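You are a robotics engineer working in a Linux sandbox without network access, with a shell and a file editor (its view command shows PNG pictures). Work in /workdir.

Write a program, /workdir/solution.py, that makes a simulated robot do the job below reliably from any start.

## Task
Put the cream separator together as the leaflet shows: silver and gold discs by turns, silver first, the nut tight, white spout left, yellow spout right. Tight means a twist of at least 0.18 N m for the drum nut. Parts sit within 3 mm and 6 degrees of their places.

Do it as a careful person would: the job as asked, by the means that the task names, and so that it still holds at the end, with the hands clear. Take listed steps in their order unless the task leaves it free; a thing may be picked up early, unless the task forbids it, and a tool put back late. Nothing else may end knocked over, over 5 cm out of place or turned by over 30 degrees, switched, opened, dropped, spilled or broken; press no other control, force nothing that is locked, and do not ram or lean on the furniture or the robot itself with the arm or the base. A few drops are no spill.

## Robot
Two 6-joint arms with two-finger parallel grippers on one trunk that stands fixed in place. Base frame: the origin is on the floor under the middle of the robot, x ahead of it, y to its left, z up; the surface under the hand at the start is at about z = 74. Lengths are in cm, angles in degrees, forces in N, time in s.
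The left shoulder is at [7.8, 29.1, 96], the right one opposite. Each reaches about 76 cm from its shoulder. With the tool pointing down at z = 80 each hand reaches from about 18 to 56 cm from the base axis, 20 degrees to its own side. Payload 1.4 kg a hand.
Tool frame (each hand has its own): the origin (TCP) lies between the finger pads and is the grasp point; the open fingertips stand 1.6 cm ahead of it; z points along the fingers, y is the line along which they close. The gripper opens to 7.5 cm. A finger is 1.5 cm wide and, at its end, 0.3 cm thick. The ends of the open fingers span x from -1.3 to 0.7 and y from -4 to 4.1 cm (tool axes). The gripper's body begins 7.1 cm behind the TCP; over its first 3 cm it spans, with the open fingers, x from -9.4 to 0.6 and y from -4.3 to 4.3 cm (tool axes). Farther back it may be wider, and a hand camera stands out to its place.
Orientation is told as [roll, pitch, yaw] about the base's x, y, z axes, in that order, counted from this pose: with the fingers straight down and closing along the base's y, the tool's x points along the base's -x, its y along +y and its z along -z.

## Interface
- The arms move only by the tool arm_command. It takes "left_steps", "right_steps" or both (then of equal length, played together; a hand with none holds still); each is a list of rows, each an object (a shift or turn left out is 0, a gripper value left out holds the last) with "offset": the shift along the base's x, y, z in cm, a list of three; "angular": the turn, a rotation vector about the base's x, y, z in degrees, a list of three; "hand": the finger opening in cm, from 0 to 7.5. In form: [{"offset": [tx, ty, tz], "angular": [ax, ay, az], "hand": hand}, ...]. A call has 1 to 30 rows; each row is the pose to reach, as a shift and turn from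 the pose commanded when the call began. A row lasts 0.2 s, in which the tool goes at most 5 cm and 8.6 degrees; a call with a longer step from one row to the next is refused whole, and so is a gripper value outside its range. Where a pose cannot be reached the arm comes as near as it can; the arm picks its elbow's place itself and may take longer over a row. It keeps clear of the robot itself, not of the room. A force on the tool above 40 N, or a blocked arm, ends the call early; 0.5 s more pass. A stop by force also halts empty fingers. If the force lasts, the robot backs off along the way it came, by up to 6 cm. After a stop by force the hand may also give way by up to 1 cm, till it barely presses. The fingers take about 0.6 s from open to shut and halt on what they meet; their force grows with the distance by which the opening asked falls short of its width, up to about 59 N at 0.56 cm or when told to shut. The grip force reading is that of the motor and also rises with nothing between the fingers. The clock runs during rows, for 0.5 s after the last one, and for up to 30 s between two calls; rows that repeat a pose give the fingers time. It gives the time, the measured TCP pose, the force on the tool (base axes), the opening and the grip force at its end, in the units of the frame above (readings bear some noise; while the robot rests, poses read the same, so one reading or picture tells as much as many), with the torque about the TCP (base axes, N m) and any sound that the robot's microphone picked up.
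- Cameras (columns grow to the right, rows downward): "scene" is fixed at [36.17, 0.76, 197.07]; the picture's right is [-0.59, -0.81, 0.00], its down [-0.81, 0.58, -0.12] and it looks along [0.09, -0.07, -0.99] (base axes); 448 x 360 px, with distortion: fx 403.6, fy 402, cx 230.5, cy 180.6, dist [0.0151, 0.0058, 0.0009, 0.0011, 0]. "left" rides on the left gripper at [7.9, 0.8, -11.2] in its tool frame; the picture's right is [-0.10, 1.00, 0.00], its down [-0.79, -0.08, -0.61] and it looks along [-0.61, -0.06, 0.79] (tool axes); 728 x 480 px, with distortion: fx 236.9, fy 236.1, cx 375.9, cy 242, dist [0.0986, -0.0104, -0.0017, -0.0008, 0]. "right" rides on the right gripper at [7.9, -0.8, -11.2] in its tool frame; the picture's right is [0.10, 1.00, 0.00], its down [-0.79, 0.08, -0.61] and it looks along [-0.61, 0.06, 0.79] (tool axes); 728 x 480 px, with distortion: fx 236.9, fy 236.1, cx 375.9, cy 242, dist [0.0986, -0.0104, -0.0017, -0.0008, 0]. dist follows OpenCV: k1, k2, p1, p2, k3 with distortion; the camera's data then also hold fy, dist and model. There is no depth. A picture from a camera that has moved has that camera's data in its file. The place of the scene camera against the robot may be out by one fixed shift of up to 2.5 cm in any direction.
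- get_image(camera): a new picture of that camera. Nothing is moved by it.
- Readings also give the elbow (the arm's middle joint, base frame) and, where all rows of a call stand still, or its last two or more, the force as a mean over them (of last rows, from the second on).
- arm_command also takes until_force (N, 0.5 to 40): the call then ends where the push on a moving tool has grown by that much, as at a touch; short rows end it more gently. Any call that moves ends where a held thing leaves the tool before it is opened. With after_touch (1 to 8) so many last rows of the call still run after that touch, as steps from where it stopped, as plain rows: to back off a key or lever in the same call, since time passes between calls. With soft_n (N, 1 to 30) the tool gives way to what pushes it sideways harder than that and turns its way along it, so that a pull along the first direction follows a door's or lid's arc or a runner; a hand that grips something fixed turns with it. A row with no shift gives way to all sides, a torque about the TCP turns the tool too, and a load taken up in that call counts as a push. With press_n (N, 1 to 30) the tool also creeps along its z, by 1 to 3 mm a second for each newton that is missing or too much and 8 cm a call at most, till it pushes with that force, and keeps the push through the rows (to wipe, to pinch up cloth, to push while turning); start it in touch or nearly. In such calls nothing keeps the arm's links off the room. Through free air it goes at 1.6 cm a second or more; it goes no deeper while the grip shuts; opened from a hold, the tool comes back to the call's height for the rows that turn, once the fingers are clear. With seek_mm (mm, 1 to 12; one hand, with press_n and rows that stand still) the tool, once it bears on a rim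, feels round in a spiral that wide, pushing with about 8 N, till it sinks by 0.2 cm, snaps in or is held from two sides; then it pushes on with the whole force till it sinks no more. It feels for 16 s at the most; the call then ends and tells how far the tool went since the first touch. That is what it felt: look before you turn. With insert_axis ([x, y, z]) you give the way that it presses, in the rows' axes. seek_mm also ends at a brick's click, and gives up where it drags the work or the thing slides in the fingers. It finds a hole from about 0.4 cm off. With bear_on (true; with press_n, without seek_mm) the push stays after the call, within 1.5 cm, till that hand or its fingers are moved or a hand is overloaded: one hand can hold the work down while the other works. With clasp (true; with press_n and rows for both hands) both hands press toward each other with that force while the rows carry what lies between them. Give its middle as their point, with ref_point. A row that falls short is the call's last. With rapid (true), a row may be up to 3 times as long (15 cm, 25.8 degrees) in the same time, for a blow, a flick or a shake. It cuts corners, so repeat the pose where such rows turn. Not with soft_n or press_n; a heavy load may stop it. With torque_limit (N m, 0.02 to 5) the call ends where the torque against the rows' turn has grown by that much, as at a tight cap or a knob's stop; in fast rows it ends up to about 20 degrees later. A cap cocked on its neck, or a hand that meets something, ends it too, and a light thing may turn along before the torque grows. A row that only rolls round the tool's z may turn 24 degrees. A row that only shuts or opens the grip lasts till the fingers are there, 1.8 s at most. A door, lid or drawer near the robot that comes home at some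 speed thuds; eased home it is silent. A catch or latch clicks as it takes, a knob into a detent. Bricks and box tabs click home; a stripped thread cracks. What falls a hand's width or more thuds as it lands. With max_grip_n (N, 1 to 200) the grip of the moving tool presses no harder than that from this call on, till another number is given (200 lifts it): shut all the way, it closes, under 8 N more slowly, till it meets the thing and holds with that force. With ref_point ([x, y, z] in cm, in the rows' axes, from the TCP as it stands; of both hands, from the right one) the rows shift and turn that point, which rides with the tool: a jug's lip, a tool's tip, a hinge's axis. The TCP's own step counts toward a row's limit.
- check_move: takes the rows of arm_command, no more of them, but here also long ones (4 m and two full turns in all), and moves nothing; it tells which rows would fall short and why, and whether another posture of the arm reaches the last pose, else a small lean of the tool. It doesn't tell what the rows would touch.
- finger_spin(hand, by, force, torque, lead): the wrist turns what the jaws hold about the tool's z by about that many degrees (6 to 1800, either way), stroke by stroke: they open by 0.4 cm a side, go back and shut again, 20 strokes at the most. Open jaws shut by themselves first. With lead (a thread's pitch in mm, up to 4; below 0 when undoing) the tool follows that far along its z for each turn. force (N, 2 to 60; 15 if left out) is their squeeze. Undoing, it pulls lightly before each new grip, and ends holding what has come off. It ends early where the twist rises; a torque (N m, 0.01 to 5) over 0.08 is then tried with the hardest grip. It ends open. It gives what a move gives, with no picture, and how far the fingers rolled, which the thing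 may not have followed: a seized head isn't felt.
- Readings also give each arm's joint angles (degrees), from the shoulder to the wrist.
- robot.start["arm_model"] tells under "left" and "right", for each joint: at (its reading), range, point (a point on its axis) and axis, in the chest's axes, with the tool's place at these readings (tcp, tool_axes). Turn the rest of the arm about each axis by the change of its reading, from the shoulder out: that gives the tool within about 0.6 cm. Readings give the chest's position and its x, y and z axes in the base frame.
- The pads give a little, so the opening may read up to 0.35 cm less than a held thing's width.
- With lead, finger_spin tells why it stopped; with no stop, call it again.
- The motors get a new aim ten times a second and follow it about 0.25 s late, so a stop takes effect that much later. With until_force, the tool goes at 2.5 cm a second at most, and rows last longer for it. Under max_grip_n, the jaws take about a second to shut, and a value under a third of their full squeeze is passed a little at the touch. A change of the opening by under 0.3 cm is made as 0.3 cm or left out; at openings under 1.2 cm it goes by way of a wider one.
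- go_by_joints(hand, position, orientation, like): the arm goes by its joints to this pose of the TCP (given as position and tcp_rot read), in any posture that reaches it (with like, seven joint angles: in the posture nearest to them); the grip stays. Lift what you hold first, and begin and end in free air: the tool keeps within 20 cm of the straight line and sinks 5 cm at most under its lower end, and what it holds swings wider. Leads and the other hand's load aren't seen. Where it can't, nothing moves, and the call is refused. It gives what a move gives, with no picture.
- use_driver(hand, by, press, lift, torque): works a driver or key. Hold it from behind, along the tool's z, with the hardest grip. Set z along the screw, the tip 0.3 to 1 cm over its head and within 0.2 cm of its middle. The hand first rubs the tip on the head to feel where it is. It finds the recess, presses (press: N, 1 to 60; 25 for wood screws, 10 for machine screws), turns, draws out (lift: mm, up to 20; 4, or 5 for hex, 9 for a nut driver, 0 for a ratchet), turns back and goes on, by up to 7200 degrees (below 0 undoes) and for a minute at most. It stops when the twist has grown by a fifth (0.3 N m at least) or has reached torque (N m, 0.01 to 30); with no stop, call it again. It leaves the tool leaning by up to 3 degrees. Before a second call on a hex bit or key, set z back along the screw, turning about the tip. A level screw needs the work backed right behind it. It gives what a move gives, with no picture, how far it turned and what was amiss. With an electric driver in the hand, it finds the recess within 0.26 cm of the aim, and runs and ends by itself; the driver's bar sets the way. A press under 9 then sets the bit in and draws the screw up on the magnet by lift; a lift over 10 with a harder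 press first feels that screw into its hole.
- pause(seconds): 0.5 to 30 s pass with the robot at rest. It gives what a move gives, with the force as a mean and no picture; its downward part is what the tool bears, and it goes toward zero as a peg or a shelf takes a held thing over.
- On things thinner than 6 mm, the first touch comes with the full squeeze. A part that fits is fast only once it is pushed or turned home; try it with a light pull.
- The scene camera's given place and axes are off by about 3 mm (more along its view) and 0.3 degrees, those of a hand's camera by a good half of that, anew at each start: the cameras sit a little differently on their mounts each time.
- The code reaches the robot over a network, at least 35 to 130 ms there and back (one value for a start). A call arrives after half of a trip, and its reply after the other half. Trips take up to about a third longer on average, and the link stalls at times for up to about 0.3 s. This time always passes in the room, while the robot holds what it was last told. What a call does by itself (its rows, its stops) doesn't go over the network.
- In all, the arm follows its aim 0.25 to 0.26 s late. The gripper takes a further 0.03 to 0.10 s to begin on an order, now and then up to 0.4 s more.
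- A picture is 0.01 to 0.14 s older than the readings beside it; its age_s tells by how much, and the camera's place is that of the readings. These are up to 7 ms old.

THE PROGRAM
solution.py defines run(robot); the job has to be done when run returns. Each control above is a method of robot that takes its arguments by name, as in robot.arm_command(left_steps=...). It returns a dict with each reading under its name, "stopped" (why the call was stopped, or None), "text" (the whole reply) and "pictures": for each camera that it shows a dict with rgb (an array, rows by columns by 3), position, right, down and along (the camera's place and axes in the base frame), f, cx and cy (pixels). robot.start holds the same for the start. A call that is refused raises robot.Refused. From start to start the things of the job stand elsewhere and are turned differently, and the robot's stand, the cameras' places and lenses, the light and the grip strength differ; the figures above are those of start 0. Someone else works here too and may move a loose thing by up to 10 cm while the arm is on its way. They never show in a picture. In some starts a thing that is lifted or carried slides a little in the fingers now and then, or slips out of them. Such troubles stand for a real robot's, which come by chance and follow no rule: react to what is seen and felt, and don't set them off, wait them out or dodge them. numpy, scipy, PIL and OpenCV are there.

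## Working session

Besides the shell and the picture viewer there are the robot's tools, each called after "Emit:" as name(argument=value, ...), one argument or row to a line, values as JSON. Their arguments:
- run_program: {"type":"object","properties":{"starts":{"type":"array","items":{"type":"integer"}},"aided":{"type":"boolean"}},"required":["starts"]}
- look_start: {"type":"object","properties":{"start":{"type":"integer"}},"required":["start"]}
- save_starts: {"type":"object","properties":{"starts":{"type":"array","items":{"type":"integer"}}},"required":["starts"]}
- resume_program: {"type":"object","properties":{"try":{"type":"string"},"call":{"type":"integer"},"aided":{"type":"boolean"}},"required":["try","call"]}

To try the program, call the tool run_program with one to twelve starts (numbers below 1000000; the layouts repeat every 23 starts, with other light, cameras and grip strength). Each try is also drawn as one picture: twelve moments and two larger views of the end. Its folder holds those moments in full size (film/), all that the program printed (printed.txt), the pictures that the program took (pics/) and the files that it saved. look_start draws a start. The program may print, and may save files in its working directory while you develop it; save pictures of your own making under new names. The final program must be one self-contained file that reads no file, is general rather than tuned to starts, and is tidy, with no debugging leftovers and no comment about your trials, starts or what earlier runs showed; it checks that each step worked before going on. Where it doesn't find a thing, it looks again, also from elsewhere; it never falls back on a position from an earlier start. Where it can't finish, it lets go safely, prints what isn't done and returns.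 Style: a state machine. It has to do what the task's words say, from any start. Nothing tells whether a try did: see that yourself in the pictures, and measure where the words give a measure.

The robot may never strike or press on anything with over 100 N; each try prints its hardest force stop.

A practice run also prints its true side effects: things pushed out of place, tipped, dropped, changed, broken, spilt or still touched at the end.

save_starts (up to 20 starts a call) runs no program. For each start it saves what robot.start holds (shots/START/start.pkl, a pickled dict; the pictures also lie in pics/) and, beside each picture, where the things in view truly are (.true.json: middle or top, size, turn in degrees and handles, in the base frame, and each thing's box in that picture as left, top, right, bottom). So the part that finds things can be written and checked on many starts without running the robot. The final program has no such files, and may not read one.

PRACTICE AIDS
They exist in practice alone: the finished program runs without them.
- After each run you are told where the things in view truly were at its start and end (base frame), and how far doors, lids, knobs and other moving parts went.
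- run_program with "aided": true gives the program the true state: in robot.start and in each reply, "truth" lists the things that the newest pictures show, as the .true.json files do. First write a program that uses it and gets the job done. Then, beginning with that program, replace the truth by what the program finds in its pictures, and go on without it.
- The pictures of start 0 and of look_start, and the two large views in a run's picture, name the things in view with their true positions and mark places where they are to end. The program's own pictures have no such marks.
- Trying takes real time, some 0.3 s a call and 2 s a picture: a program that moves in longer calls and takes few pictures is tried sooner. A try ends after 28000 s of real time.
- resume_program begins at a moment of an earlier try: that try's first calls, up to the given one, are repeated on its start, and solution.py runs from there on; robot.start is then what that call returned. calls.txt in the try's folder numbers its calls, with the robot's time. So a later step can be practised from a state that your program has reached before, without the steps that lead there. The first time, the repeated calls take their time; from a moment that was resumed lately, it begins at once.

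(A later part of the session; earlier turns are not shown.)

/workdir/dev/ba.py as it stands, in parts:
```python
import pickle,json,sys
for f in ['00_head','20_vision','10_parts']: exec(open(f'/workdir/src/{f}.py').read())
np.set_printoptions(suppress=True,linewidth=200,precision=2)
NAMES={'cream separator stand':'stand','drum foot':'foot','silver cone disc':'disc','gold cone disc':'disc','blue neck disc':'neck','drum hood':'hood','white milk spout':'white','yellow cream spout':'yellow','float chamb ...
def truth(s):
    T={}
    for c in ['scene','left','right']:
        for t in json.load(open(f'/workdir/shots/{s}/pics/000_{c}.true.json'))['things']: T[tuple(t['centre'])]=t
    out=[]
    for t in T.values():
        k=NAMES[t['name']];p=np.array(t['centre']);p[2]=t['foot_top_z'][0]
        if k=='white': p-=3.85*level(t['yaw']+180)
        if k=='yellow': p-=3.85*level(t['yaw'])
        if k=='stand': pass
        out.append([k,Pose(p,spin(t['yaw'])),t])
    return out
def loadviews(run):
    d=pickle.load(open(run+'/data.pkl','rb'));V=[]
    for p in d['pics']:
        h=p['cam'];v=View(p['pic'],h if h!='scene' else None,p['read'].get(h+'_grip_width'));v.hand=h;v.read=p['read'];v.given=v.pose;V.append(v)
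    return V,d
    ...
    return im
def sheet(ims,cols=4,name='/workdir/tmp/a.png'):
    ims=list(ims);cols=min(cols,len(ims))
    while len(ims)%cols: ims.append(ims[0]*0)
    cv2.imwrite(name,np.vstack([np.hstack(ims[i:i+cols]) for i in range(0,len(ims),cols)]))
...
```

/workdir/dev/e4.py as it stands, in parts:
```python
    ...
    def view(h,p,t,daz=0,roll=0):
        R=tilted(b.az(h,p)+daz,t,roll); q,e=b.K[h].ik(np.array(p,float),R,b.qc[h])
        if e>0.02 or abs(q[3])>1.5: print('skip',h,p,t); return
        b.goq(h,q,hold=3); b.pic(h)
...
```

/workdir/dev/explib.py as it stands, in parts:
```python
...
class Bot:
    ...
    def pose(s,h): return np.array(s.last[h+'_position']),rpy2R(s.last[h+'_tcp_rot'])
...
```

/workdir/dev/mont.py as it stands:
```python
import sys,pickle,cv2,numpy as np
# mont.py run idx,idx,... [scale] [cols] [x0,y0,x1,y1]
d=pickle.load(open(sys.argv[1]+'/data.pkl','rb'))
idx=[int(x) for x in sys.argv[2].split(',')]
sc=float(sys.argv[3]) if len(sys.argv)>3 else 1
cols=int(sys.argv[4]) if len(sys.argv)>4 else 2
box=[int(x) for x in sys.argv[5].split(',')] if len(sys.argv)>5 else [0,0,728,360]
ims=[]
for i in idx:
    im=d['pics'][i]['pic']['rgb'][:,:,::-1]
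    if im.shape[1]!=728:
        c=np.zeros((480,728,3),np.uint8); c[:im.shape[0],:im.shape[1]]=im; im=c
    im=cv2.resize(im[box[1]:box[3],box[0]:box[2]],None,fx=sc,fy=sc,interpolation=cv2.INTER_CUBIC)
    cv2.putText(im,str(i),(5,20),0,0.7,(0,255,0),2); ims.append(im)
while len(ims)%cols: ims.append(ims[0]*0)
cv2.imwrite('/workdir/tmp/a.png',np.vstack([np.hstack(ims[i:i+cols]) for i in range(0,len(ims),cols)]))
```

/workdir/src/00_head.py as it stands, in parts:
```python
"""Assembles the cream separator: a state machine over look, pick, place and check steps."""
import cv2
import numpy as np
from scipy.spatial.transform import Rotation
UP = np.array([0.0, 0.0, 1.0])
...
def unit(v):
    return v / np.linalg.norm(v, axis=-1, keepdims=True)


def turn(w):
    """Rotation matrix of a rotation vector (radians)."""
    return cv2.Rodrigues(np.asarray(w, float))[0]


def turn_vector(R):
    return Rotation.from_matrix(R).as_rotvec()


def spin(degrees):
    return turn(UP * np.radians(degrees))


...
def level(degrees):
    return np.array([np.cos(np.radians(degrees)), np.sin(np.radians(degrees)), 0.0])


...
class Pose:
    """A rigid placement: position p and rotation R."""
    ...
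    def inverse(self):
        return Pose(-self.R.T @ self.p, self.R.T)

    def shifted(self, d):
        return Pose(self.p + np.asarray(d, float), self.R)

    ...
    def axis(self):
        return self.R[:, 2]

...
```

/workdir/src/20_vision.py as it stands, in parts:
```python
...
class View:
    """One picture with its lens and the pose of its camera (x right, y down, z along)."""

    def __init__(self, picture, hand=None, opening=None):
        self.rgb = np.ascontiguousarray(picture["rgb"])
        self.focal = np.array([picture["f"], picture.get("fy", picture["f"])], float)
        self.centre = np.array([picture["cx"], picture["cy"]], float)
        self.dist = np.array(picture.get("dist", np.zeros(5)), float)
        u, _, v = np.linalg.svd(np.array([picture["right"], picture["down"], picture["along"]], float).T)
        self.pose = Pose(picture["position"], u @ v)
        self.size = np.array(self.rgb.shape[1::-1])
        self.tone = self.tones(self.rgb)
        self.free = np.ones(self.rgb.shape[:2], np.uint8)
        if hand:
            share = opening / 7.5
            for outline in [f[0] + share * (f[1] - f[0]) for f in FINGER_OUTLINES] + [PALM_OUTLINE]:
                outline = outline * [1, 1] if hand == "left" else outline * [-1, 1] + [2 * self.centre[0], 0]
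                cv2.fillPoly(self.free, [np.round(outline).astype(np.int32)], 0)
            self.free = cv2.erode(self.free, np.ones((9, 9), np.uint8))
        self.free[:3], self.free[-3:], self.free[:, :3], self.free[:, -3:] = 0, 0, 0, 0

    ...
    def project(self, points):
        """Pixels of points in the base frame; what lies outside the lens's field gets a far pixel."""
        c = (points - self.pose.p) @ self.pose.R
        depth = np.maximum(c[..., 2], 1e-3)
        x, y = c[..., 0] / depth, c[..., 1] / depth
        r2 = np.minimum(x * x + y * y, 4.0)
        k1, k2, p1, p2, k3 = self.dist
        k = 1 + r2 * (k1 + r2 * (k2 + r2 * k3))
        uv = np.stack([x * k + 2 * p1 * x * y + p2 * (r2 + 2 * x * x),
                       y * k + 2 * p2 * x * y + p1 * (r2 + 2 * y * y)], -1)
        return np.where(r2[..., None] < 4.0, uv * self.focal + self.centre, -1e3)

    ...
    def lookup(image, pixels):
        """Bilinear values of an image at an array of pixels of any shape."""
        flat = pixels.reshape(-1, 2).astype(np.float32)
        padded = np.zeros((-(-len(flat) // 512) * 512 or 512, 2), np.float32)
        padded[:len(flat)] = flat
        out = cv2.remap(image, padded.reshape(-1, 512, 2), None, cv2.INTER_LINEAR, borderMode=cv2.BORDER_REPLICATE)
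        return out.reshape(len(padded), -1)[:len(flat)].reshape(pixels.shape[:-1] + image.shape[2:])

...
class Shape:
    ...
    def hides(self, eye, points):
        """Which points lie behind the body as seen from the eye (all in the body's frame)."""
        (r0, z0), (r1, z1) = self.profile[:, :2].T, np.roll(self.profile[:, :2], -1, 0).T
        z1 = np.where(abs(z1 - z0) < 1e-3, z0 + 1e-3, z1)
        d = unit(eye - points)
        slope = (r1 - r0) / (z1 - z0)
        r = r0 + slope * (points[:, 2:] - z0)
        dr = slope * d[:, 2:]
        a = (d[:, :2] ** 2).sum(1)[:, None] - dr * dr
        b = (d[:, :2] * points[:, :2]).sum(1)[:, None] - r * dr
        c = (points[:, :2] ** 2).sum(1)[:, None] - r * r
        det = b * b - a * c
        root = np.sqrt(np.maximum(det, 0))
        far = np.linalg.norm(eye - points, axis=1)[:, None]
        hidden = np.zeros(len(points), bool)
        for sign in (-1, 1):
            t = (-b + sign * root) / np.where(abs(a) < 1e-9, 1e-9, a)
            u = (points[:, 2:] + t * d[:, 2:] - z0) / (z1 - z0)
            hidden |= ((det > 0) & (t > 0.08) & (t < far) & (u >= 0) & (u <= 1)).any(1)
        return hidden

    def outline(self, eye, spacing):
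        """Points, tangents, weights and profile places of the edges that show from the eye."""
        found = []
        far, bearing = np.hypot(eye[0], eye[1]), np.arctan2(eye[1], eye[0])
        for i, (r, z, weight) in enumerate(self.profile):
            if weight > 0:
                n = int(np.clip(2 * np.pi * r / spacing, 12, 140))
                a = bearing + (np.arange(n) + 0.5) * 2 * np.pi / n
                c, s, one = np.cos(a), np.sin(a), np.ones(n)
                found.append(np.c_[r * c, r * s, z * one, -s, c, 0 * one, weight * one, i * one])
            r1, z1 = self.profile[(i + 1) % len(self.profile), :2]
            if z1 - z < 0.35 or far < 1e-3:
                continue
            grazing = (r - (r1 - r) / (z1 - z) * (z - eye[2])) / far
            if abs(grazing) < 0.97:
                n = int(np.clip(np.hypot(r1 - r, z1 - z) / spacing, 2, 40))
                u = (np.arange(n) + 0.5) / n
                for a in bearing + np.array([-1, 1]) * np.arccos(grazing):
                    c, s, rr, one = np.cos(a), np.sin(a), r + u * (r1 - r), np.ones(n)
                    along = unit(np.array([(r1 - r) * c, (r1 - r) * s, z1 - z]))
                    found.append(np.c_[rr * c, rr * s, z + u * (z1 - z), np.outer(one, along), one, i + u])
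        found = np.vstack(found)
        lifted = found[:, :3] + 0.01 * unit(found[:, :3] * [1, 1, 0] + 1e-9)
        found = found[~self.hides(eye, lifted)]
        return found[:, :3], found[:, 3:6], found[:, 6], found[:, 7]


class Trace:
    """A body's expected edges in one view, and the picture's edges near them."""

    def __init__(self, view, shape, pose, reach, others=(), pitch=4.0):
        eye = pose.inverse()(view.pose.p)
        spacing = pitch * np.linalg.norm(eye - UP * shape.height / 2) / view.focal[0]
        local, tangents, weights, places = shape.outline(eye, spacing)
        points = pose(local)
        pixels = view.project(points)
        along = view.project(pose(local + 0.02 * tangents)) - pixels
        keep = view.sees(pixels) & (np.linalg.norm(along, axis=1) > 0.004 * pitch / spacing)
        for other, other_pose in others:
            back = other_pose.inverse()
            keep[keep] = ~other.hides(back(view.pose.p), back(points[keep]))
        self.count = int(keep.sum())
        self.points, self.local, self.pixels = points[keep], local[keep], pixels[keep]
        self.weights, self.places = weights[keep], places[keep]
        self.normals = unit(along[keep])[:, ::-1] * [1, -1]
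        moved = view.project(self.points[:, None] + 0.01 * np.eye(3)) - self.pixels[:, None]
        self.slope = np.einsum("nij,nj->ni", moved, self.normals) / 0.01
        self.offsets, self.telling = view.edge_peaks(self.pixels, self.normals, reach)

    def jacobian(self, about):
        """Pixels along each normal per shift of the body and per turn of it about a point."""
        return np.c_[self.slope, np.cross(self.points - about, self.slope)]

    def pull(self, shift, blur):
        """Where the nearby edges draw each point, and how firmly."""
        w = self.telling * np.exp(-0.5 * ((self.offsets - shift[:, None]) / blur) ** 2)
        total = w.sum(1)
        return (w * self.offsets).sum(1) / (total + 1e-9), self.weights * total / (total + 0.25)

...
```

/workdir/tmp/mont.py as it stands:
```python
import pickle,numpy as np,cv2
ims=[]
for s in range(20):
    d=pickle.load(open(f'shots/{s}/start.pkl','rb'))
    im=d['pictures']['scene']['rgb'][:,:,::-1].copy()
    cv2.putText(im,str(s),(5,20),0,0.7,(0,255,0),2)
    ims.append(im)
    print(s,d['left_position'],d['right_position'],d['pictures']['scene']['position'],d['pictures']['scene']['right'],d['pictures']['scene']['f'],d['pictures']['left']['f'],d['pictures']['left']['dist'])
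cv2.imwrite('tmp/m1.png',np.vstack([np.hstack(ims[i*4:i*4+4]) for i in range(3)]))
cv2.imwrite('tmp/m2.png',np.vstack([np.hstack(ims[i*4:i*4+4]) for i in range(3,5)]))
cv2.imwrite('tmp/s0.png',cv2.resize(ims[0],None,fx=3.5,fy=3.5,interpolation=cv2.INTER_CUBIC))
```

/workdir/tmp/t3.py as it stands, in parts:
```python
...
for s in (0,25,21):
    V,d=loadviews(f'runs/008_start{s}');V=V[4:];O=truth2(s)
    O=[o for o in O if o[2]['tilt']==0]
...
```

```bash
cd /workdir; mkdir -p old; cp -r src old/src1; sed -i 's#/workdir/src/#/workdir/old/src1/#' dev/ba.py; rm src/10_parts.py src/20_vision.py
cat > src/10_vision.py <<'E'


# ---------------------------------------------------------------- pictures and edge fitting

# Outline of the left hand in its own picture, shut and wide open; the right hand is its mirror image.
FINGER_OUTLINES = np.array([
    [[[375, 209], [380, 225], [385, 330], [313, 330], [317, 300], [365, 238]],
     [[314, 214], [320, 228], [319, 360], [207, 328], [215, 313], [288, 243]]],
    [[[378, 209], [372, 222], [372, 330], [445, 330], [432, 287], [388, 237]],
     [[441, 203], [438, 215], [449, 330], [577, 330], [540, 292], [470, 238]]]], float)
PALM_OUTLINE = np.array([[205, 318], [585, 305], [585, 480], [205, 480]], float)


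class View:
    """One picture with its lens and the pose of its camera (x right, y down, z along)."""

    def __init__(self, picture, hand=None, opening=None):
        self.rgb = np.ascontiguousarray(picture["rgb"])
        self.focal = np.array([picture["f"], picture.get("fy", picture["f"])], float)
        self.centre = np.array([picture["cx"], picture["cy"]], float)
        self.dist = np.array(picture.get("dist", np.zeros(5)), float)
        self.pose = Pose(picture["position"], squared_up([picture["right"], picture["down"], picture["along"]]))
        self.size = np.array(self.rgb.shape[1::-1])
        self.white = max(float(np.percentile(self.rgb[::4, ::4, 1], 90)), 100.0)
        r, g, b = cv2.split(cv2.GaussianBlur(self.rgb.astype(np.float32), (0, 0), 0.5) / self.white)
        self.tone = cv2.merge([(r + g + b) / 3, 0.9 * (r - g), 0.7 * ((r + g) / 2 - b)])
        self.free = np.ones(self.rgb.shape[:2], np.uint8)
        if hand:
            for outline in [f[0] + opening / 7.5 * (f[1] - f[0]) for f in FINGER_OUTLINES] + [PALM_OUTLINE]:
                outline = outline if hand == "left" else outline * [-1, 1] + [2 * self.centre[0], 0]
                cv2.fillPoly(self.free, [np.round(outline).astype(np.int32)], 0)
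            self.free = cv2.erode(self.free, np.ones((9, 9), np.uint8))
        self.free[:3], self.free[-3:], self.free[:, :3], self.free[:, -3:] = 0, 0, 0, 0
        self.likenesses = {}

    @cached_property
    def hues(self):
        """Logarithms of red to green, of blue to green and of the brightness."""
        r, g, b = cv2.split(cv2.GaussianBlur(self.rgb.astype(np.float32), (0, 0), 1.0) + 4)
        return np.log(r / g), np.log(b / g), np.log((r + g + b) / 3 / self.white)

    @cached_property
    def grain(self):
        """At each pixel, the doubled direction of the edge there; its length tells how clear the edge is."""
        gx, gy = (cv2.Sobel(self.tone, cv2.CV_32F, *d, scale=1.5 / 8) for d in ((1, 0), (0, 1)))
        xx, xy, yy = (gx * gx).sum(2), (gx * gy).sum(2), (gy * gy).sum(2)
        energy = xx + yy + (0.07 * (self.tone[..., 0] + 0.2)) ** 2
        return cv2.GaussianBlur(np.dstack([xx - yy, 2 * xy]) / energy[..., None], (0, 0), 0.8)

    def likeness(self, colour):
        """How well each pixel keeps within a colour's three ranges of hues, from 0 to 1."""
        if colour not in self.likenesses:
            out = 1.0
            for hue, (low, high), soft in zip(self.hues, colour, (0.08, 0.12, 0.3)):
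                out = out * np.clip(0.5 + np.minimum(hue - low, high - hue) / (2 * soft), 0, 1)
            self.likenesses[colour] = out.astype(np.float32)
        return self.likenesses[colour]

    def project(self, points):
        """Pixels of points in the base frame; what lies outside the lens's field gets a far pixel."""
        c = (points - self.pose.p) @ self.pose.R
        depth = np.maximum(c[..., 2], 1e-3)
        x, y = c[..., 0] / depth, c[..., 1] / depth
        r2 = np.minimum(x * x + y * y, 4.0)
        k1, k2, p1, p2, k3 = self.dist
        k = 1 + r2 * (k1 + r2 * (k2 + r2 * k3))
        uv = np.stack([x * k + 2 * p1 * x * y + p2 * (r2 + 2 * x * x),
                       y * k + 2 * p2 * x * y + p1 * (r2 + 2 * y * y)], -1)
        return np.where(r2[..., None] < 4.0, uv * self.focal + self.centre, -1e3)

    def sees(self, pixels):
        i = np.clip(np.round(pixels).astype(int), 0, self.size - 1)
        return self.free[i[..., 1], i[..., 0]] > 0

    def pixel_size(self, point):
        """About how many centimetres a pixel spans at that point."""
        return max((point - self.pose.p) @ self.pose.axis, 4.0) / self.focal[0]

    @staticmethod
    def lookup(image, pixels):
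        """Bilinear values of an image at an array of pixels of any shape."""
        flat = pixels.reshape(-1, 2)
        padded = np.zeros((len(flat) // 512 * 512 + 512, 2), np.float32)
        padded[:len(flat)] = flat
        out = cv2.remap(image, padded.reshape(-1, 512, 2), None, cv2.INTER_LINEAR, borderMode=cv2.BORDER_REPLICATE)
        return out.reshape(len(padded), -1)[:len(flat)].reshape(pixels.shape[:-1] + image.shape[2:])

    def share(self, colour, points):
        """The mean likeness to a colour over the last axis of some points, and the part of them in sight."""
        pixels = self.project(points)
        seen = self.sees(pixels)
        return (self.lookup(self.likeness(colour), pixels) * seen).sum(-1) / (seen.sum(-1) + 1e-6), seen.mean(-1)

    def edge_peaks(self, pixels, normals, reach):
        """For each point: the offsets of the edges along its normal, and how telling each is (0 to 1)."""
        s = np.arange(-reach - 1.5, reach + 1.6, 0.5)
        line = pixels[:, None] + s[:, None] * normals[:, None]
        side = 1.2 * normals[:, None, ::-1] * [1, -1]
        tone = sum(self.lookup(self.tone, line + k * side) for k in (-1, 0, 1)) / 3
        step = np.linalg.norm(tone[:, 3:] - tone[:, :-3], axis=2)
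        clear = self.sees(line)
        a, b, c = step[:, :-2], step[:, 1:-1], step[:, 2:]
        peak = (b > a) & (b >= c) & clear[:, 4:-1] & clear[:, 1:-4]
        offsets = (s[4:-1] + s[1:-4]) / 2 + 0.25 * (a - c) / np.minimum(a - 2 * b + c, -1e-6) * peak
        faint = 0.06 * ((tone[:, 4:-1, 0] + tone[:, 1:-4, 0]) / 2 + 0.2)
        return offsets, peak * b * b / (b * b + faint * faint)

    def edge_score(self, points, tangents, weights):
        """How well edges through the points, along the tangents, fit the picture; sums over the last axis."""
        pixels = self.project(points)
        t = self.project(points + 0.02 * tangents) - pixels
        t /= np.linalg.norm(t, axis=-1, keepdims=True) + 1e-9
        facing = np.stack([t[..., 1] ** 2 - t[..., 0] ** 2, -2 * t[..., 0] * t[..., 1]], -1)
        weights = weights * self.sees(pixels)
        return (weights * (self.lookup(self.grain, pixels) * facing).sum(-1)).sum(-1), weights.sum(-1)


class Shape:
    """A body of revolution, by a closed profile of (radius, height, weight of the edge at that corner).

    Lines (start, end, weight) and rods (start, end, radius, weight) are what tells its turn about its axis."""

    def __init__(self, profile, colour=None, lines=(), rods=(), period=360.0):
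        self.profile = np.array(profile, float)
        self.colour, self.period = colour, period
        self.lines = [(np.array(a, float), np.array(b, float), w) for a, b, w in lines]
        self.rods = [(np.array(a, float), np.array(b, float), r, w) for a, b, r, w in rods]
        self.radius, self.height = self.profile[:, :2].max(0)
        self.middle = UP * self.height / 2

    def skin(self, count):
        """Points spread evenly over the surface."""
        corners = self.profile[:, :2]
        areas = np.linalg.norm(np.diff(corners, axis=0), axis=1) * (corners[1:, 0] + corners[:-1, 0])
        edges = np.r_[0, np.cumsum(areas)] / areas.sum()
        r, z = (np.interp((np.arange(count) + 0.5) / count, edges, c) for c in corners.T)
        a = 2.39996 * np.arange(count)
        return np.c_[r * np.cos(a), r * np.sin(a), z]

    @cached_property
    def balls(self):
        """Centres and radii of small balls that stand for the body when it is carried."""
        out = [np.c_[self.skin(160), np.zeros(160)]]
        out += [np.c_[np.linspace(a, b, 6), np.full(6, r)] for a, b, r, _ in self.rods]
        return np.vstack(out)

    @cached_property
    def distance_map(self):
        solid = np.zeros((int(20 * (self.height + 4)), int(20 * (self.radius + 2))), np.uint8)
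        cv2.fillPoly(solid, [np.round(20 * (self.profile[:, :2] + [0, 2])).astype(np.int32)], 1)
        return (cv2.distanceTransform(1 - solid, cv2.DIST_L2, 5) - cv2.distanceTransform(solid, cv2.DIST_L2, 5)) / 20

    def distance(self, points):
        """Signed distance of points in the body's frame from its surface."""
        place = np.stack([np.hypot(points[..., 0], points[..., 1]), points[..., 2] + 2], -1)
        inside = np.clip(place, 0, [self.radius + 1.9, self.height + 3.9])
        out = View.lookup(self.distance_map, 20 * inside) + 0.8 * np.linalg.norm(place - inside, axis=-1)
        for a, b, r, _ in self.rods:
            u = np.clip((points - a) @ (b - a) / ((b - a) @ (b - a)), 0, 1)
            out = np.minimum(out, np.linalg.norm(points - a - u[..., None] * (b - a), axis=-1) - r)
        return out

    def hides(self, eye, points):
        """Which points lie behind the body as seen from the eye (all in the body's frame)."""
        (r0, z0), (r1, z1) = self.profile[:, :2].T, np.roll(self.profile[:, :2], -1, 0).T
        z1 = np.where(abs(z1 - z0) < 1e-3, z0 + 1e-3, z1)
        d = unit(eye - points)
        slope = (r1 - r0) / (z1 - z0)
        r = r0 + slope * (points[:, 2:] - z0)
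        dr = slope * d[:, 2:]
        a = (d[:, :2] ** 2).sum(1)[:, None] - dr * dr
        b = (d[:, :2] * points[:, :2]).sum(1)[:, None] - r * dr
        c = (points[:, :2] ** 2).sum(1)[:, None] - r * r
        det = b * b - a * c
        root = np.sqrt(np.maximum(det, 0))
        far = np.linalg.norm(eye - points, axis=1)[:, None]
        hidden = np.zeros(len(points), bool)
        for sign in (-1, 1):
            t = (-b + sign * root) / np.where(abs(a) < 1e-9, 1e-9, a)
            u = (points[:, 2:] + t * d[:, 2:] - z0) / (z1 - z0)
            hidden |= ((det > 0) & (t > 0.08) & (t < far) & (u >= 0) & (u <= 1)).any(1)
        return hidden

    @staticmethod
    def stroke(a, b, weight, spacing, place=-1.0):
        n = int(np.clip(np.linalg.norm(b - a) / spacing, 2, 40))
        u = (np.arange(n)[:, None] + 0.5) / n
        return np.c_[a + u * (b - a), np.tile(np.r_[unit(b - a), weight], (n, 1)), place + u]

    def round_edges(self, eye, spacing):
        found = []
        far, bearing = np.hypot(eye[0], eye[1]), np.arctan2(eye[1], eye[0])
        for i, (r, z, weight) in enumerate(self.profile):
            if weight > 0:
                n = int(np.clip(2 * np.pi * r / spacing, 12, 140))
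                a = bearing + (np.arange(n) + 0.5) * 2 * np.pi / n
                c, s, one = np.cos(a), np.sin(a), np.ones(n)
                found.append(np.c_[r * c, r * s, z * one, -s, c, 0 * one, weight * one, i * one])
            r1, z1 = self.profile[(i + 1) % len(self.profile), :2]
            grazing = (r - (r1 - r) / (z1 - z) * (z - eye[2])) / (far + 1e-6) if z1 - z > 0.35 else 1.0
            if abs(grazing) < 0.97:
                for a in np.degrees(bearing + np.array([-1, 1]) * np.arccos(grazing)):
                    found.append(self.stroke(r * level(a) + z * UP, r1 * level(a) + z1 * UP, 1.0, spacing, i))
        return found

    def straight_edges(self, eye, spacing):
        found = [self.stroke(a, b, weight, spacing) for a, b, weight in self.lines]
        for a, b, r, weight in self.rods:
            side = r * unit(np.cross(b - a, eye - a))
            found += [self.stroke(a + k * side, b + k * side, weight, spacing) for k in (-1, 1) if weight]
        return found

    def outline(self, eye, spacing, round_edges=True, straight_edges=False):
        """Points, tangents, weights and profile places of the edges that show from the eye."""
        found = np.vstack([np.zeros((0, 8))] + (self.round_edges(eye, spacing) if round_edges else [])
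                          + (self.straight_edges(eye, spacing) if straight_edges else []))
        found = found[~self.hides(eye, found[:, :3] + 0.01 * unit(found[:, :3] * [1, 1, 0] + 1e-9))]
        return found[:, :3], found[:, 3:6], found[:, 6], found[:, 7]


class Trace:
    """A body's expected edges in one view, and the picture's edges near them."""

    def __init__(self, view, shape, pose, reach, hiders=(), turned=False):
        spacing = 4.0 * view.pixel_size(pose(shape.middle))
        local, tangents, weights, places = shape.outline(pose.inverse()(view.pose.p), spacing, True, turned)
        points = pose(local)
        pixels = view.project(points)
        along = view.project(pose(local + 0.02 * tangents)) - pixels
        keep = view.sees(pixels) & (np.linalg.norm(along, axis=1) > 0.016 / spacing)
        for other, other_pose in hiders:
            back = other_pose.inverse()
            keep[keep] = ~other.hides(back(view.pose.p), back(points[keep]))
        self.shown = weights[keep].sum() / (weights.sum() + 1e-9)
        self.points, self.pixels, self.weights, self.places = points[keep], pixels[keep], weights[keep], places[keep]
        normals = unit(along[keep])[:, ::-1] * [1, -1]
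        moved = view.project(self.points[:, None] + 0.01 * np.eye(3)) - self.pixels[:, None]
        self.slope = np.einsum("nij,nj->ni", moved, normals) / 0.01
        self.offsets, self.telling = view.edge_peaks(self.pixels, normals, reach)

    def jacobian(self, about):
        """Pixels along each normal per shift of the body and per turn of it about a point."""
        return np.c_[self.slope, np.cross(self.points - about, self.slope)]

    def pull(self, shift, blur):
        """Where the nearby edges draw each point, and how firmly."""
        w = self.telling * np.exp(-0.5 * ((self.offsets - shift[:, None]) / blur) ** 2)
        total = w.sum(1)
        return (w * self.offsets).sum(1) / (total + 1e-9), self.weights * total / (total + 0.25)

    def hits(self):
        """The weight of the expected edges that the picture shows."""
        return float(self.weights @ (self.telling * np.exp(-0.5 * (self.offsets / 0.8) ** 2)).max(1, initial=0))


def spread(across, up, lean, turn_=0.1):
    """Covariance of a pose from how far it may be off: level and upright (cm), lean and turn (degrees)."""
    return np.diag(np.r_[across, across, up, np.radians([lean, lean, turn_])] ** 2)


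class Fit:
    """A rigid group of bodies [(shape, pose in the group)], moved from a guess onto a picture's edges."""

    def __init__(self, view, group, guess, doubt, hiders=(), turned=False, blurs=(2.0, 1.3, 0.9, 0.8), expected=None):
        self.view, self.group, self.hiders, self.turned, self.pose = view, group, list(hiders), turned, guess
        expected = expected or guess
        prior = np.linalg.inv(doubt)
        for blur in blurs:
            traces = self.trace(2.5 * blur + 0.5)
            slopes = [t.jacobian(self.pose.p) for t in traces]
            off = np.r_[self.pose.p - expected.p, turn_vector(self.pose.R @ expected.R.T)]
            trust = 1 / blur ** 2 / (1 + sum(t.weights.sum() for t in traces) / 150)
            step = np.zeros(6)
            for _ in range(4):
                self.information, pull = np.zeros((6, 6)), -prior @ off
                for t, J in zip(traces, slopes):
                    aim, w = t.pull(J @ step, blur)
                    self.information += trust * J.T @ (J * w[:, None])
                    pull += trust * J.T @ (w * aim)
                step = np.linalg.solve(self.information + prior, pull)
            self.pose = Pose(self.pose.p + step[:3], turn(step[3:]) @ self.pose.R)
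        self.doubt = np.linalg.inv(self.information + prior)
        self.traces = self.trace(2.0)
        self.weight = sum(t.weights.sum() for t in self.traces)
        self.match = sum(t.hits() for t in self.traces) / (self.weight + 5.0)
        self.shown = self.traces[0].shown

    def trace(self, reach):
        bodies = [(shape, self.pose * place) for shape, place in self.group]
        return [Trace(self.view, *body, reach, self.hiders + [b for b in bodies if b is not body], self.turned)
                for body in bodies]


def align(view, shape, pose, reach, depth, hiders=()):
    """The pose shifted across the line of sight (by reach at most) and along it to where the edges fit best."""
    sight = unit(pose(shape.middle) - view.pose.p)
    size = view.pixel_size(pose(shape.middle))
    across = unit(np.cross(sight, view.pose.R[:, 1]))
    s = np.arange(-np.ceil(reach / size / 1.3), np.ceil(reach / size / 1.3) + 1) * size * 1.3
    shifts = (s[:, None, None] * across + s[None, :, None] * np.cross(sight, across)).reshape(-1, 3)
    shifts = shifts[np.linalg.norm(shifts, axis=1) < reach + size]
    stride = 1.5 * size * np.linalg.norm(pose.p - view.pose.p) / max(shape.radius, shape.height / 2)
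    spacing = max(5 * size, 0.12 * shape.radius)
    local, tangents, weights, _ = shape.outline(pose.inverse()(view.pose.p), spacing)
    points, keep = pose(local), np.ones(len(local), bool)
    for other, other_pose in hiders:
        keep &= ~other.hides(other_pose.inverse()(view.pose.p), other_pose.inverse()(points))
    points, tangents, weights = points[keep], tangents[keep] @ pose.R.T, weights[keep]
    t = view.project(points + 0.02 * tangents) - view.project(points)
    t /= np.linalg.norm(t, axis=1, keepdims=True) + 1e-9
    facing = np.c_[t[:, 1] ** 2 - t[:, 0] ** 2, -2 * t[:, 0] * t[:, 1]]
    best = (-1.0, np.zeros(3))
    for along in stride * np.arange(-np.round(depth / stride), np.round(depth / stride) + 1):
        moves = shifts + along * sight
        pixels = view.project(points + moves[:, None])
        w = weights * view.sees(pixels)
        score = (w * (view.lookup(view.grain, pixels) * facing).sum(2)).sum(1) / (w.sum(1) + 0.2 * weights.sum() + 1)
        best = max(best, (score.max(), moves[score.argmax()]), key=lambda b: b[0])
    return pose.shifted(best[1])


def turn_scores(view, shape, pose, turns, hiders=()):
    """Evidence in one picture for each of some turns (degrees) of a body about its own axis."""
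    scores = []
    for angle in turns:
        turned = pose * Pose(R=spin(angle))
        local, tangents, weights, _ = shape.outline(turned.inverse()(view.pose.p), 0.3, False, True)
        points = turned(local)
        for other, other_pose in hiders:
            weights = weights * ~other.hides(other_pose.inverse()(view.pose.p), other_pose.inverse()(points))
        total, weight = view.edge_score(points, tangents @ turned.R.T, weights)
        scores.append(total - 0.15 * weight)
    return np.array(scores)


def colour_peaks(view, shape, rest, area, count):
    """The places in an area (x and y limits) where a body resting as given would best cover its colour."""
    step = float(np.clip(0.2 * shape.radius, 0.4, 0.9))
    x, y = np.meshgrid(np.arange(*area[0], step), np.arange(*area[1], step))
    places = np.stack([x, y, 0 * x], -1)
    middles = places + rest(shape.middle)
    near = view.sees(view.project(middles)) & (np.linalg.norm(middles - view.pose.p, axis=2) < 32 + 4 * shape.radius)
    score = np.zeros(x.shape, np.float32)
    score[near], seen = view.share(shape.colour, places[near][:, None] + rest(0.9 * (shape.skin(36) - shape.middle) + shape.middle))
    near[near] = (score[near] > 0.3) & (seen > 0.55)
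    score[~near] = 0
    skin = rest(shape.skin(36)) - rest(shape.middle)
    sight = unit(middles[near] - view.pose.p)[:, None]
    flat = skin - (skin * sight).sum(2, keepdims=True) * sight
    across = unit(np.cross(sight, UP))
    a = np.radians(np.arange(0, 360, 30))[:, None]
    ways = np.cos(a) * across + np.sin(a) * np.cross(sight, across)
    halo = ways * (np.einsum("nkj,nmj->nkm", ways, flat).max(2, keepdims=True) * 1.1 + 0.6)
    score[near] -= 0.6 * view.share(shape.colour, middles[near][:, None] + halo)[0]
    window = np.ones((2 * int(0.8 * shape.radius / step) + 1,) * 2, np.uint8)
    score += 1e-5 * np.random.default_rng(0).random(score.shape).astype(np.float32)
    peaks = np.argwhere((score == cv2.dilate(score, window)) & (score > 0.2))
    return [rest.shifted(places[i, j]) for i, j in sorted(peaks, key=lambda p: -score[p[0], p[1]])[:count]]
E
python3 - <<'E'
s=open('/workdir/src/00_head.py').read()
s=s.replace('import cv2\n','from functools import cached_property\n\nimport cv2\n',1)
s=s.replace('''def spin(degrees):''','''def squared_up(axes):
    """The rotation matrix whose columns come nearest to three axes."""
    u, _, v = np.linalg.svd(np.array(axes, float).T)
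    return u @ v


def spin(degrees):''')
open('/workdir/src/00_head.py','w').write(s)
E
cat > src/20_parts.py <<'E'


# ---------------------------------------------------------------- the parts

TABLE, TRAY = 74.0, 74.8
WORK_AREA = ((20.0, 82.0), (-72.0, 62.0))

# Colours are ranges of log(red / green), log(blue / green) and log(brightness).
SILVER = ((-0.25, 0.14), (-0.22, 0.25), (-0.9, 2))
STEEL = ((-0.25, 0.17), (-0.27, 0.25), (-1.7, 2))
GOLD = ((0.0, 0.55), (-9, -0.7), (-2, 2))
BRASS = ((0.0, 0.55), (-9, -0.62), (-1.6, 2))
BLUE = ((-9, -0.25), (0.2, 9), (-2.2, 2))
GREEN = ((-9, -0.12), (-0.9, 0.05), (-2.2, 2))
RED = ((0.6, 9), (-9, 0.2), (-1.4, 2))
MAROON = ((0.5, 9), (-9, 0.2), (-3.5, -0.7))
BLACK = ((-0.5, 0.4), (-1.2, 0.5), (-9, -1.9))


def spout(top):
    """The lines and the rod of a level trough that points along x."""
    lines = [((5.9, y, top), (13.4, y, top), 1.0) for y in (-1.1, -0.85, 0.85, 1.1)]
    lines += [((5.9, y, top - 1.6), (13.4, y, top - 1.6), 0.3) for y in (-1.1, 1.1)]
    return dict(lines=lines, rods=[((7.0, 0, top - 0.8), (12.8, 0, top - 0.8), 1.3, 0)])


def label_lines():
    """The border of the label on the stand, which faces away from the crank."""
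    low, high = ([r * level(180 + a) + z * UP for a in np.linspace(-34.5, 34.5, 7)] for r, z in ((5.17, 3.85), (4.91, 6.45)))
    border = low + high[::-1] + low[:1]
    return [(a, b, 2.0 if a[2] != b[2] else 0.5) for a, b in zip(border, border[1:])]


def foot_marks():
    return [(spin(a) @ (2.55, y, 0.97), spin(a) @ (3.35, y, 0.97), 2.0) for a in (0, 90, 180, 270) for y in (-0.1, 0.1)]


DISC = [(0.85, 1.5, 0), (1.2, 1.5, 0), (2.6, 0, 0), (2.81, 0, .5), (2.81, 0.2, 1), (1.28, 1.7, 1), (0.85, 1.7, 1)]
SHAPES = {
    "stand": Shape([(0, 0, 0), (7.6, 0, 1), (7.6, 1.0, .5), (7.05, 1.5, .5), (5.35, 1.5, .2), (4.7, 8.0, .1), (5.5, 9.4, .3),
                    (5.5, 11.5, .7), (5.3, 11.8, .3), (5.07, 11.8, 1), (5.07, 10.0, .2), (0, 10.0, 0)], MAROON, label_lines(),
                   [((4.9, 0, 6), (8.4, 0, 6), 0.55, 1), ((8.6, 0, 6), (8.6, -6.3, 6), 0.55, 0.5),
                    ((9.0, -6.3, 6), (13.4, -6.3, 6), 0.8, 1)]),
    "foot": Shape([(0, 0, 0), (3.42, 0, .5), (3.42, 0.96, 1), (2.46, 0.96, .7), (1.26, 2.08, .5), (0.8, 2.08, .3),
                   (0.8, 7.95, .5), (0.6, 8.15, 0), (0.6, 9.5, .3), (0.48, 9.7, 1), (0, 9.7, 0)], STEEL, foot_marks(), period=90.0),
    "silver": Shape(DISC, SILVER),
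    "gold": Shape(DISC, GOLD),
    "neck": Shape([(0.85, 1.5, 0), (1.2, 1.5, 0), (2.6, 0, 0), (2.85, 0, .5), (2.85, 0.15, 1), (1.3, 1.57, .3),
                   (1.3, 2.8, 1), (0.85, 2.8, 1)], BLUE),
    "hood": Shape([(0.84, 6.2, 0), (3.05, 4.3, 0), (3.05, 0, 0), (3.31, 0, .5), (3.31, 4.47, 1), (1.8, 6.04, .5),
                   (1.8, 7.2, 1), (0.84, 7.2, 1)], STEEL),
    "nut": Shape([(0.6, 0, 0), (1.5, 0, .5), (1.5, 1.4, 1), (0.6, 1.4, 1)], BRASS),
    "white": Shape([(3.55, 0.75, .7), (5.55, 0.75, 0), (5.55, 0, 0), (5.88, 0.3, 1), (5.88, 5.3, .7), (5.7, 5.6, .5),
                    (5.5, 5.25, 1), (5.5, 1.0, .3), (3.95, 1.0, 0), (3.95, 2.45, .7), (3.76, 2.66, .3), (3.56, 2.41, .7)],
                   SILVER, **spout(2.3)),
    "yellow": Shape([(2.4, 0.6, .7), (5.1, 0.6, 0), (5.1, 0, 0), (5.45, 0, 0), (5.45, 0.55, 0), (5.87, 0.55, 1), (5.87, 4.45, .7),
                     (5.67, 4.65, .5), (5.51, 4.37, 1), (5.51, 0.9, .3), (2.4, 0.9, 1)], GOLD, **spout(2.4)),
    "chamber": Shape([(0, 0.7, 0), (5.1, 0.7, 0), (5.1, 0, 0), (5.45, 0, 0), (5.45, 0.75, 0), (5.85, 0.75, 1), (5.85, 3.97, 1),
                      (5.52, 3.97, 1), (5.52, 1.1, .3), (3.15, 1.1, .2), (3.15, 1.79, .7), (2.91, 1.79, .7), (2.91, 1.1, .3),
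                      (0, 1.1, 0)], GREEN),
    "float": Shape([(0, 0, 0), (2.64, 0, 1), (2.64, 1.0, .7), (2.44, 1.26, .5), (0.8, 1.26, .2), (0.8, 2.45, .4),
                    (0.66, 2.74, .5), (0, 2.74, 0)], RED),
    "bowl": Shape([(0.65, 0.6, 0), (5.1, 0.6, 0), (5.1, 0, 0), (5.45, 0, .3), (5.45, 0.9, .3), (8.1, 4.0, .7), (8.1, 8.7, 1),
                   (7.85, 8.7, 1), (7.85, 4.1, .5), (5.2, 1.2, .3), (1.2, 1.2, 0), (1.2, 3.6, 1), (0.65, 3.6, 1)], STEEL),
    "plug": Shape([(0, 0, 0), (0.59, 0, 0), (0.59, 8.57, 0), (1.2, 8.57, 1), (1.2, 10.35, .5), (1.0, 10.5, .7), (0, 10.5, 0)], BLACK),
}
COUNTS = dict.fromkeys(SHAPES, 1) | {"silver": 5, "gold": 4}
REST = dict.fromkeys(SHAPES, TRAY) | {"stand": TABLE, "silver": TRAY + 1.3, "gold": TRAY + 1.3}
E
cat > dev/lib.py <<'E'
import pickle,json,sys,glob,time,os
for f in sorted(glob.glob('/workdir/src/*.py')): exec(compile(open(f).read(),f,'exec'))
np.set_printoptions(suppress=True,linewidth=200,precision=2)
NAMES={'cream separator stand':'stand','drum foot':'foot','silver cone disc':'silver','gold cone disc':'gold','blue neck disc':'neck','drum hood':'hood','white milk spout':'white','yellow cream spout':'yellow','float chamber':'chamber'}
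def conv(t):
    k=NAMES[t['name']];p=np.array(t['centre'],float);p[2]=t['foot_top_z'][0];y=t['yaw']
    if k=='white': y+=180
    if k=='stand': y+=90
    if k in('white','yellow'): p-=3.85*level(y)
    if k=='stand': p-=3.0*level(y)
    return [k,Pose(p,spin(y)),t]
def truth(s):
    T={}
    for c in ['scene','left','right']:
        for t in json.load(open(f'/workdir/shots/{s}/pics/000_{c}.true.json'))['things']: T[tuple(t['centre'])]=t
    return [conv(t) for t in T.values()]
def loadviews(run):
    d=pickle.load(open(run+'/data.pkl','rb'));V=[]
    for p in d['pics']:
        h=p['cam'];v=View(p['pic'],h if h!='scene' else None,p['read'].get(h+'_grip_width'));v.hand=h;v.read=p['read'];v.given=v.pose;V.append(v)
    return V,d
def aimed(v,X,rad,S,traces=(),gam=0.7):
    C=v.pose.p;d=np.array(X)-C;D=np.linalg.norm(d);z=d/D
    x=unit(np.cross(z,UP));y=np.cross(z,x)
    g=(np.arange(S)-S/2+.5)/(S/2)*rad/D;a,b=np.meshgrid(g,g)
    m=v.project(C+z+a[...,None]*x+b[...,None]*y).astype(np.float32)
    im=cv2.remap(v.rgb[:,:,::-1].copy(),m,None,cv2.INTER_CUBIC);im=(255*(im/255.)**gam).astype(np.uint8)
    for P in traces:
        c=(P-C)@np.array([x,y,z]).T;uv=c[:,:2]/c[:,2:]*D/rad*S/2+S/2-.5
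        for u in uv: cv2.circle(im,(int(u[0]*8),int(u[1]*8)),7,(255,0,255),-1,cv2.LINE_AA,3)
    return im
def sheet(ims,cols=4,name='/workdir/tmp/a.png'):
    ims=list(ims);cols=min(cols,len(ims))
    while len(ims)%cols: ims.append(ims[0]*0)
    cv2.imwrite(name,np.vstack([np.hstack(ims[i:i+cols]) for i in range(0,len(ims),cols)]))
def label(im,t): cv2.putText(im,str(t),(4,16),0,0.5,(0,255,0),2);return im
E
cat > tmp/d1.py <<'E'
exec(open('dev/lib.py').read())
V,d=loadviews('runs/008_start'+sys.argv[1])
ims=[]
for i in [int(x) for x in sys.argv[2].split(',')]:
    v=V[i];t0=time.time();F=[]
    for k,sh in SHAPES.items():
        for g in colour_peaks(v,sh,Pose(UP*REST[k]),WORK_AREA,COUNTS[k]+3):
            g=align(v,sh,g,0.5+0.15*sh.radius,2.5)
            f=Fit(v,[(sh,Pose())],g,spread(2,2,4));f.k=k;f.col=v.share(sh.colour,f.pose(sh.skin(60)))[0];F.append(f)
    im=v.rgb[:360,:,::-1].copy()
    for f in F:
        if f.match<.3: continue
        for p in f.traces[0].pixels: im[min(359,int(p[1]+.5)),int(p[0]+.5)]=(255,0,255) if f.match>.45 else (255,255,0)
        u=v.project(f.pose.p).astype(int);cv2.putText(im,f'{f.k[:4]} {f.match*100:.0f} {f.col*100:.0f}',(u[0]-25,u[1]+(hash(f.k)%3)*10),0,.38,(0,255,0) if f.match>.45 else (0,0,255),1)
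    print(i,len(F),round(time.time()-t0,1));ims.append(im)
sheet(ims,2)
E
python3 tmp/d1.py 25 7,16,22,30,36,43,46,58
```

```text
7 41 1.6
16 41 1.2
22 41 1.9
30 30 1.1
36 45 2.0
43 40 1.6
46 44 1.5
58 30 1.1
```

View /workdir/tmp/a.png

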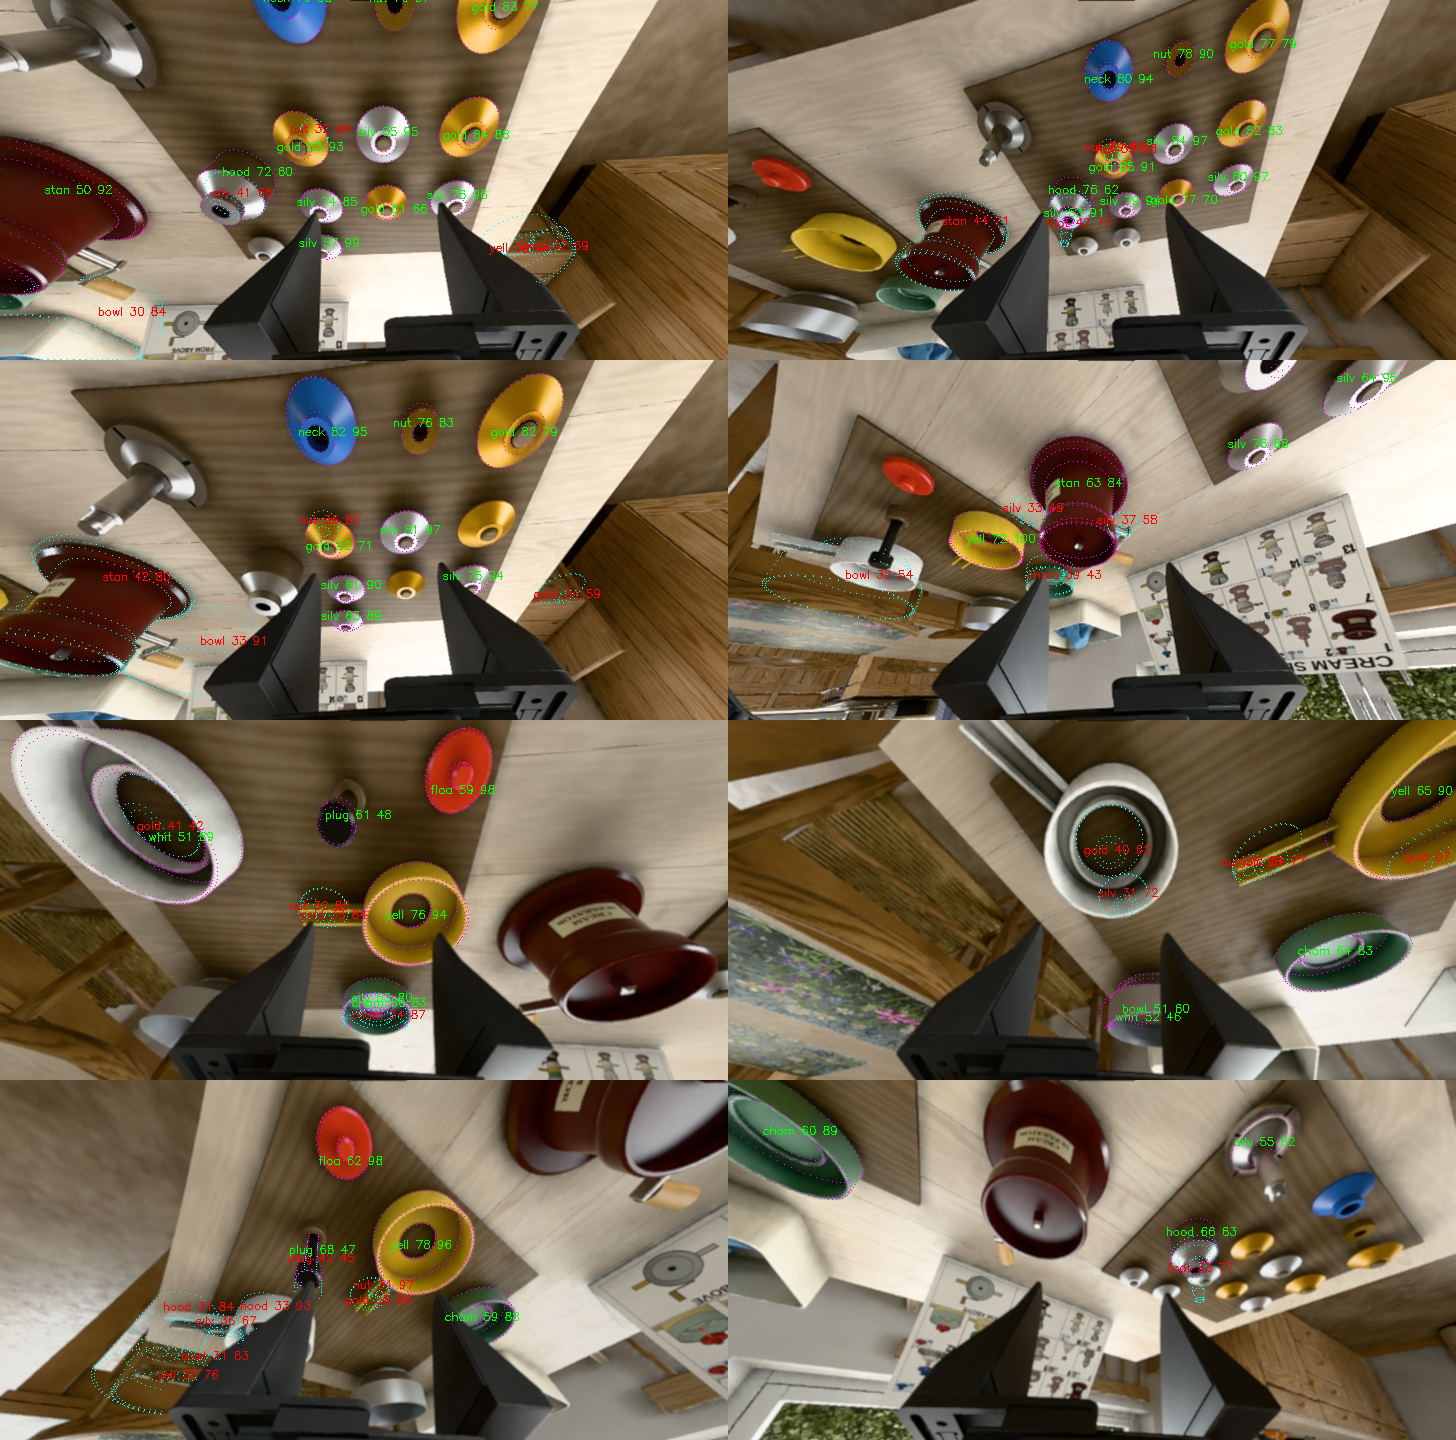

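```bash
cd /workdir; python3 dev/mont.py runs/008_start0 0,2 1.2 2 0,0,728,480; cp tmp/a.png tmp/b.png; cat > tmp/f1.py <<'E'
exec(open('dev/lib.py').read())
# mean finger silhouettes after aligning, to define the finger lines
out=[]
for h in('left','right'):
    acc=[]
    for s in range(40):
        st=pickle.load(open(f'shots/{s}/start.pkl','rb'));v=View(st['pictures'][h]);acc.append(np.clip(v.tone[...,0],0,.45))
    T=Pose(st[h+'_position'],Rotation.from_euler('xyz',st[h+'_tcp_rot'],degrees=True).as_matrix()@TOOL_DOWN)
    m=np.percentile(acc,60,axis=0);im=cv2.cvtColor(cv2.resize((m[190:320,240:520]/.45*255).astype(np.uint8),None,fx=5,fy=5,interpolation=cv2.INTER_CUBIC),cv2.COLOR_GRAY2BGR)
    sg=1 if h=='left' else -1
    v.pose=Pose([7.9,.775*sg,-11.16],squared_up([[-.0975*sg,.995,0],[-.787,-.077*sg,-.612],[-.609,-.06*sg,.791]]))
    for s in(-1,1):
        for L in([(0.7,3.75,1.6),(-.4,3.75,1.6),(-2.2,3.75,0),(-4.5,3.75,-2)],[(0.7,3.75,1.6),(.7,3.75,-4)],[(0.7,4.05,1.6),(.7,4.75,-1),(.7,5.6,-4)]):
            u=(v.project(np.array(L)*[1,s,1])-[240,190]+.5)*5-.5;cv2.polylines(im,[np.round(u).astype(np.int32)],0,(0,0,255),1)
            for p in u: cv2.circle(im,tuple(np.round(p).astype(int)),3,(0,200,0),-1)
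    out.append(im)
cv2.imwrite('tmp/a.png',np.vstack(out))
E
python3 tmp/f1.py
```

```text
(no output)
```

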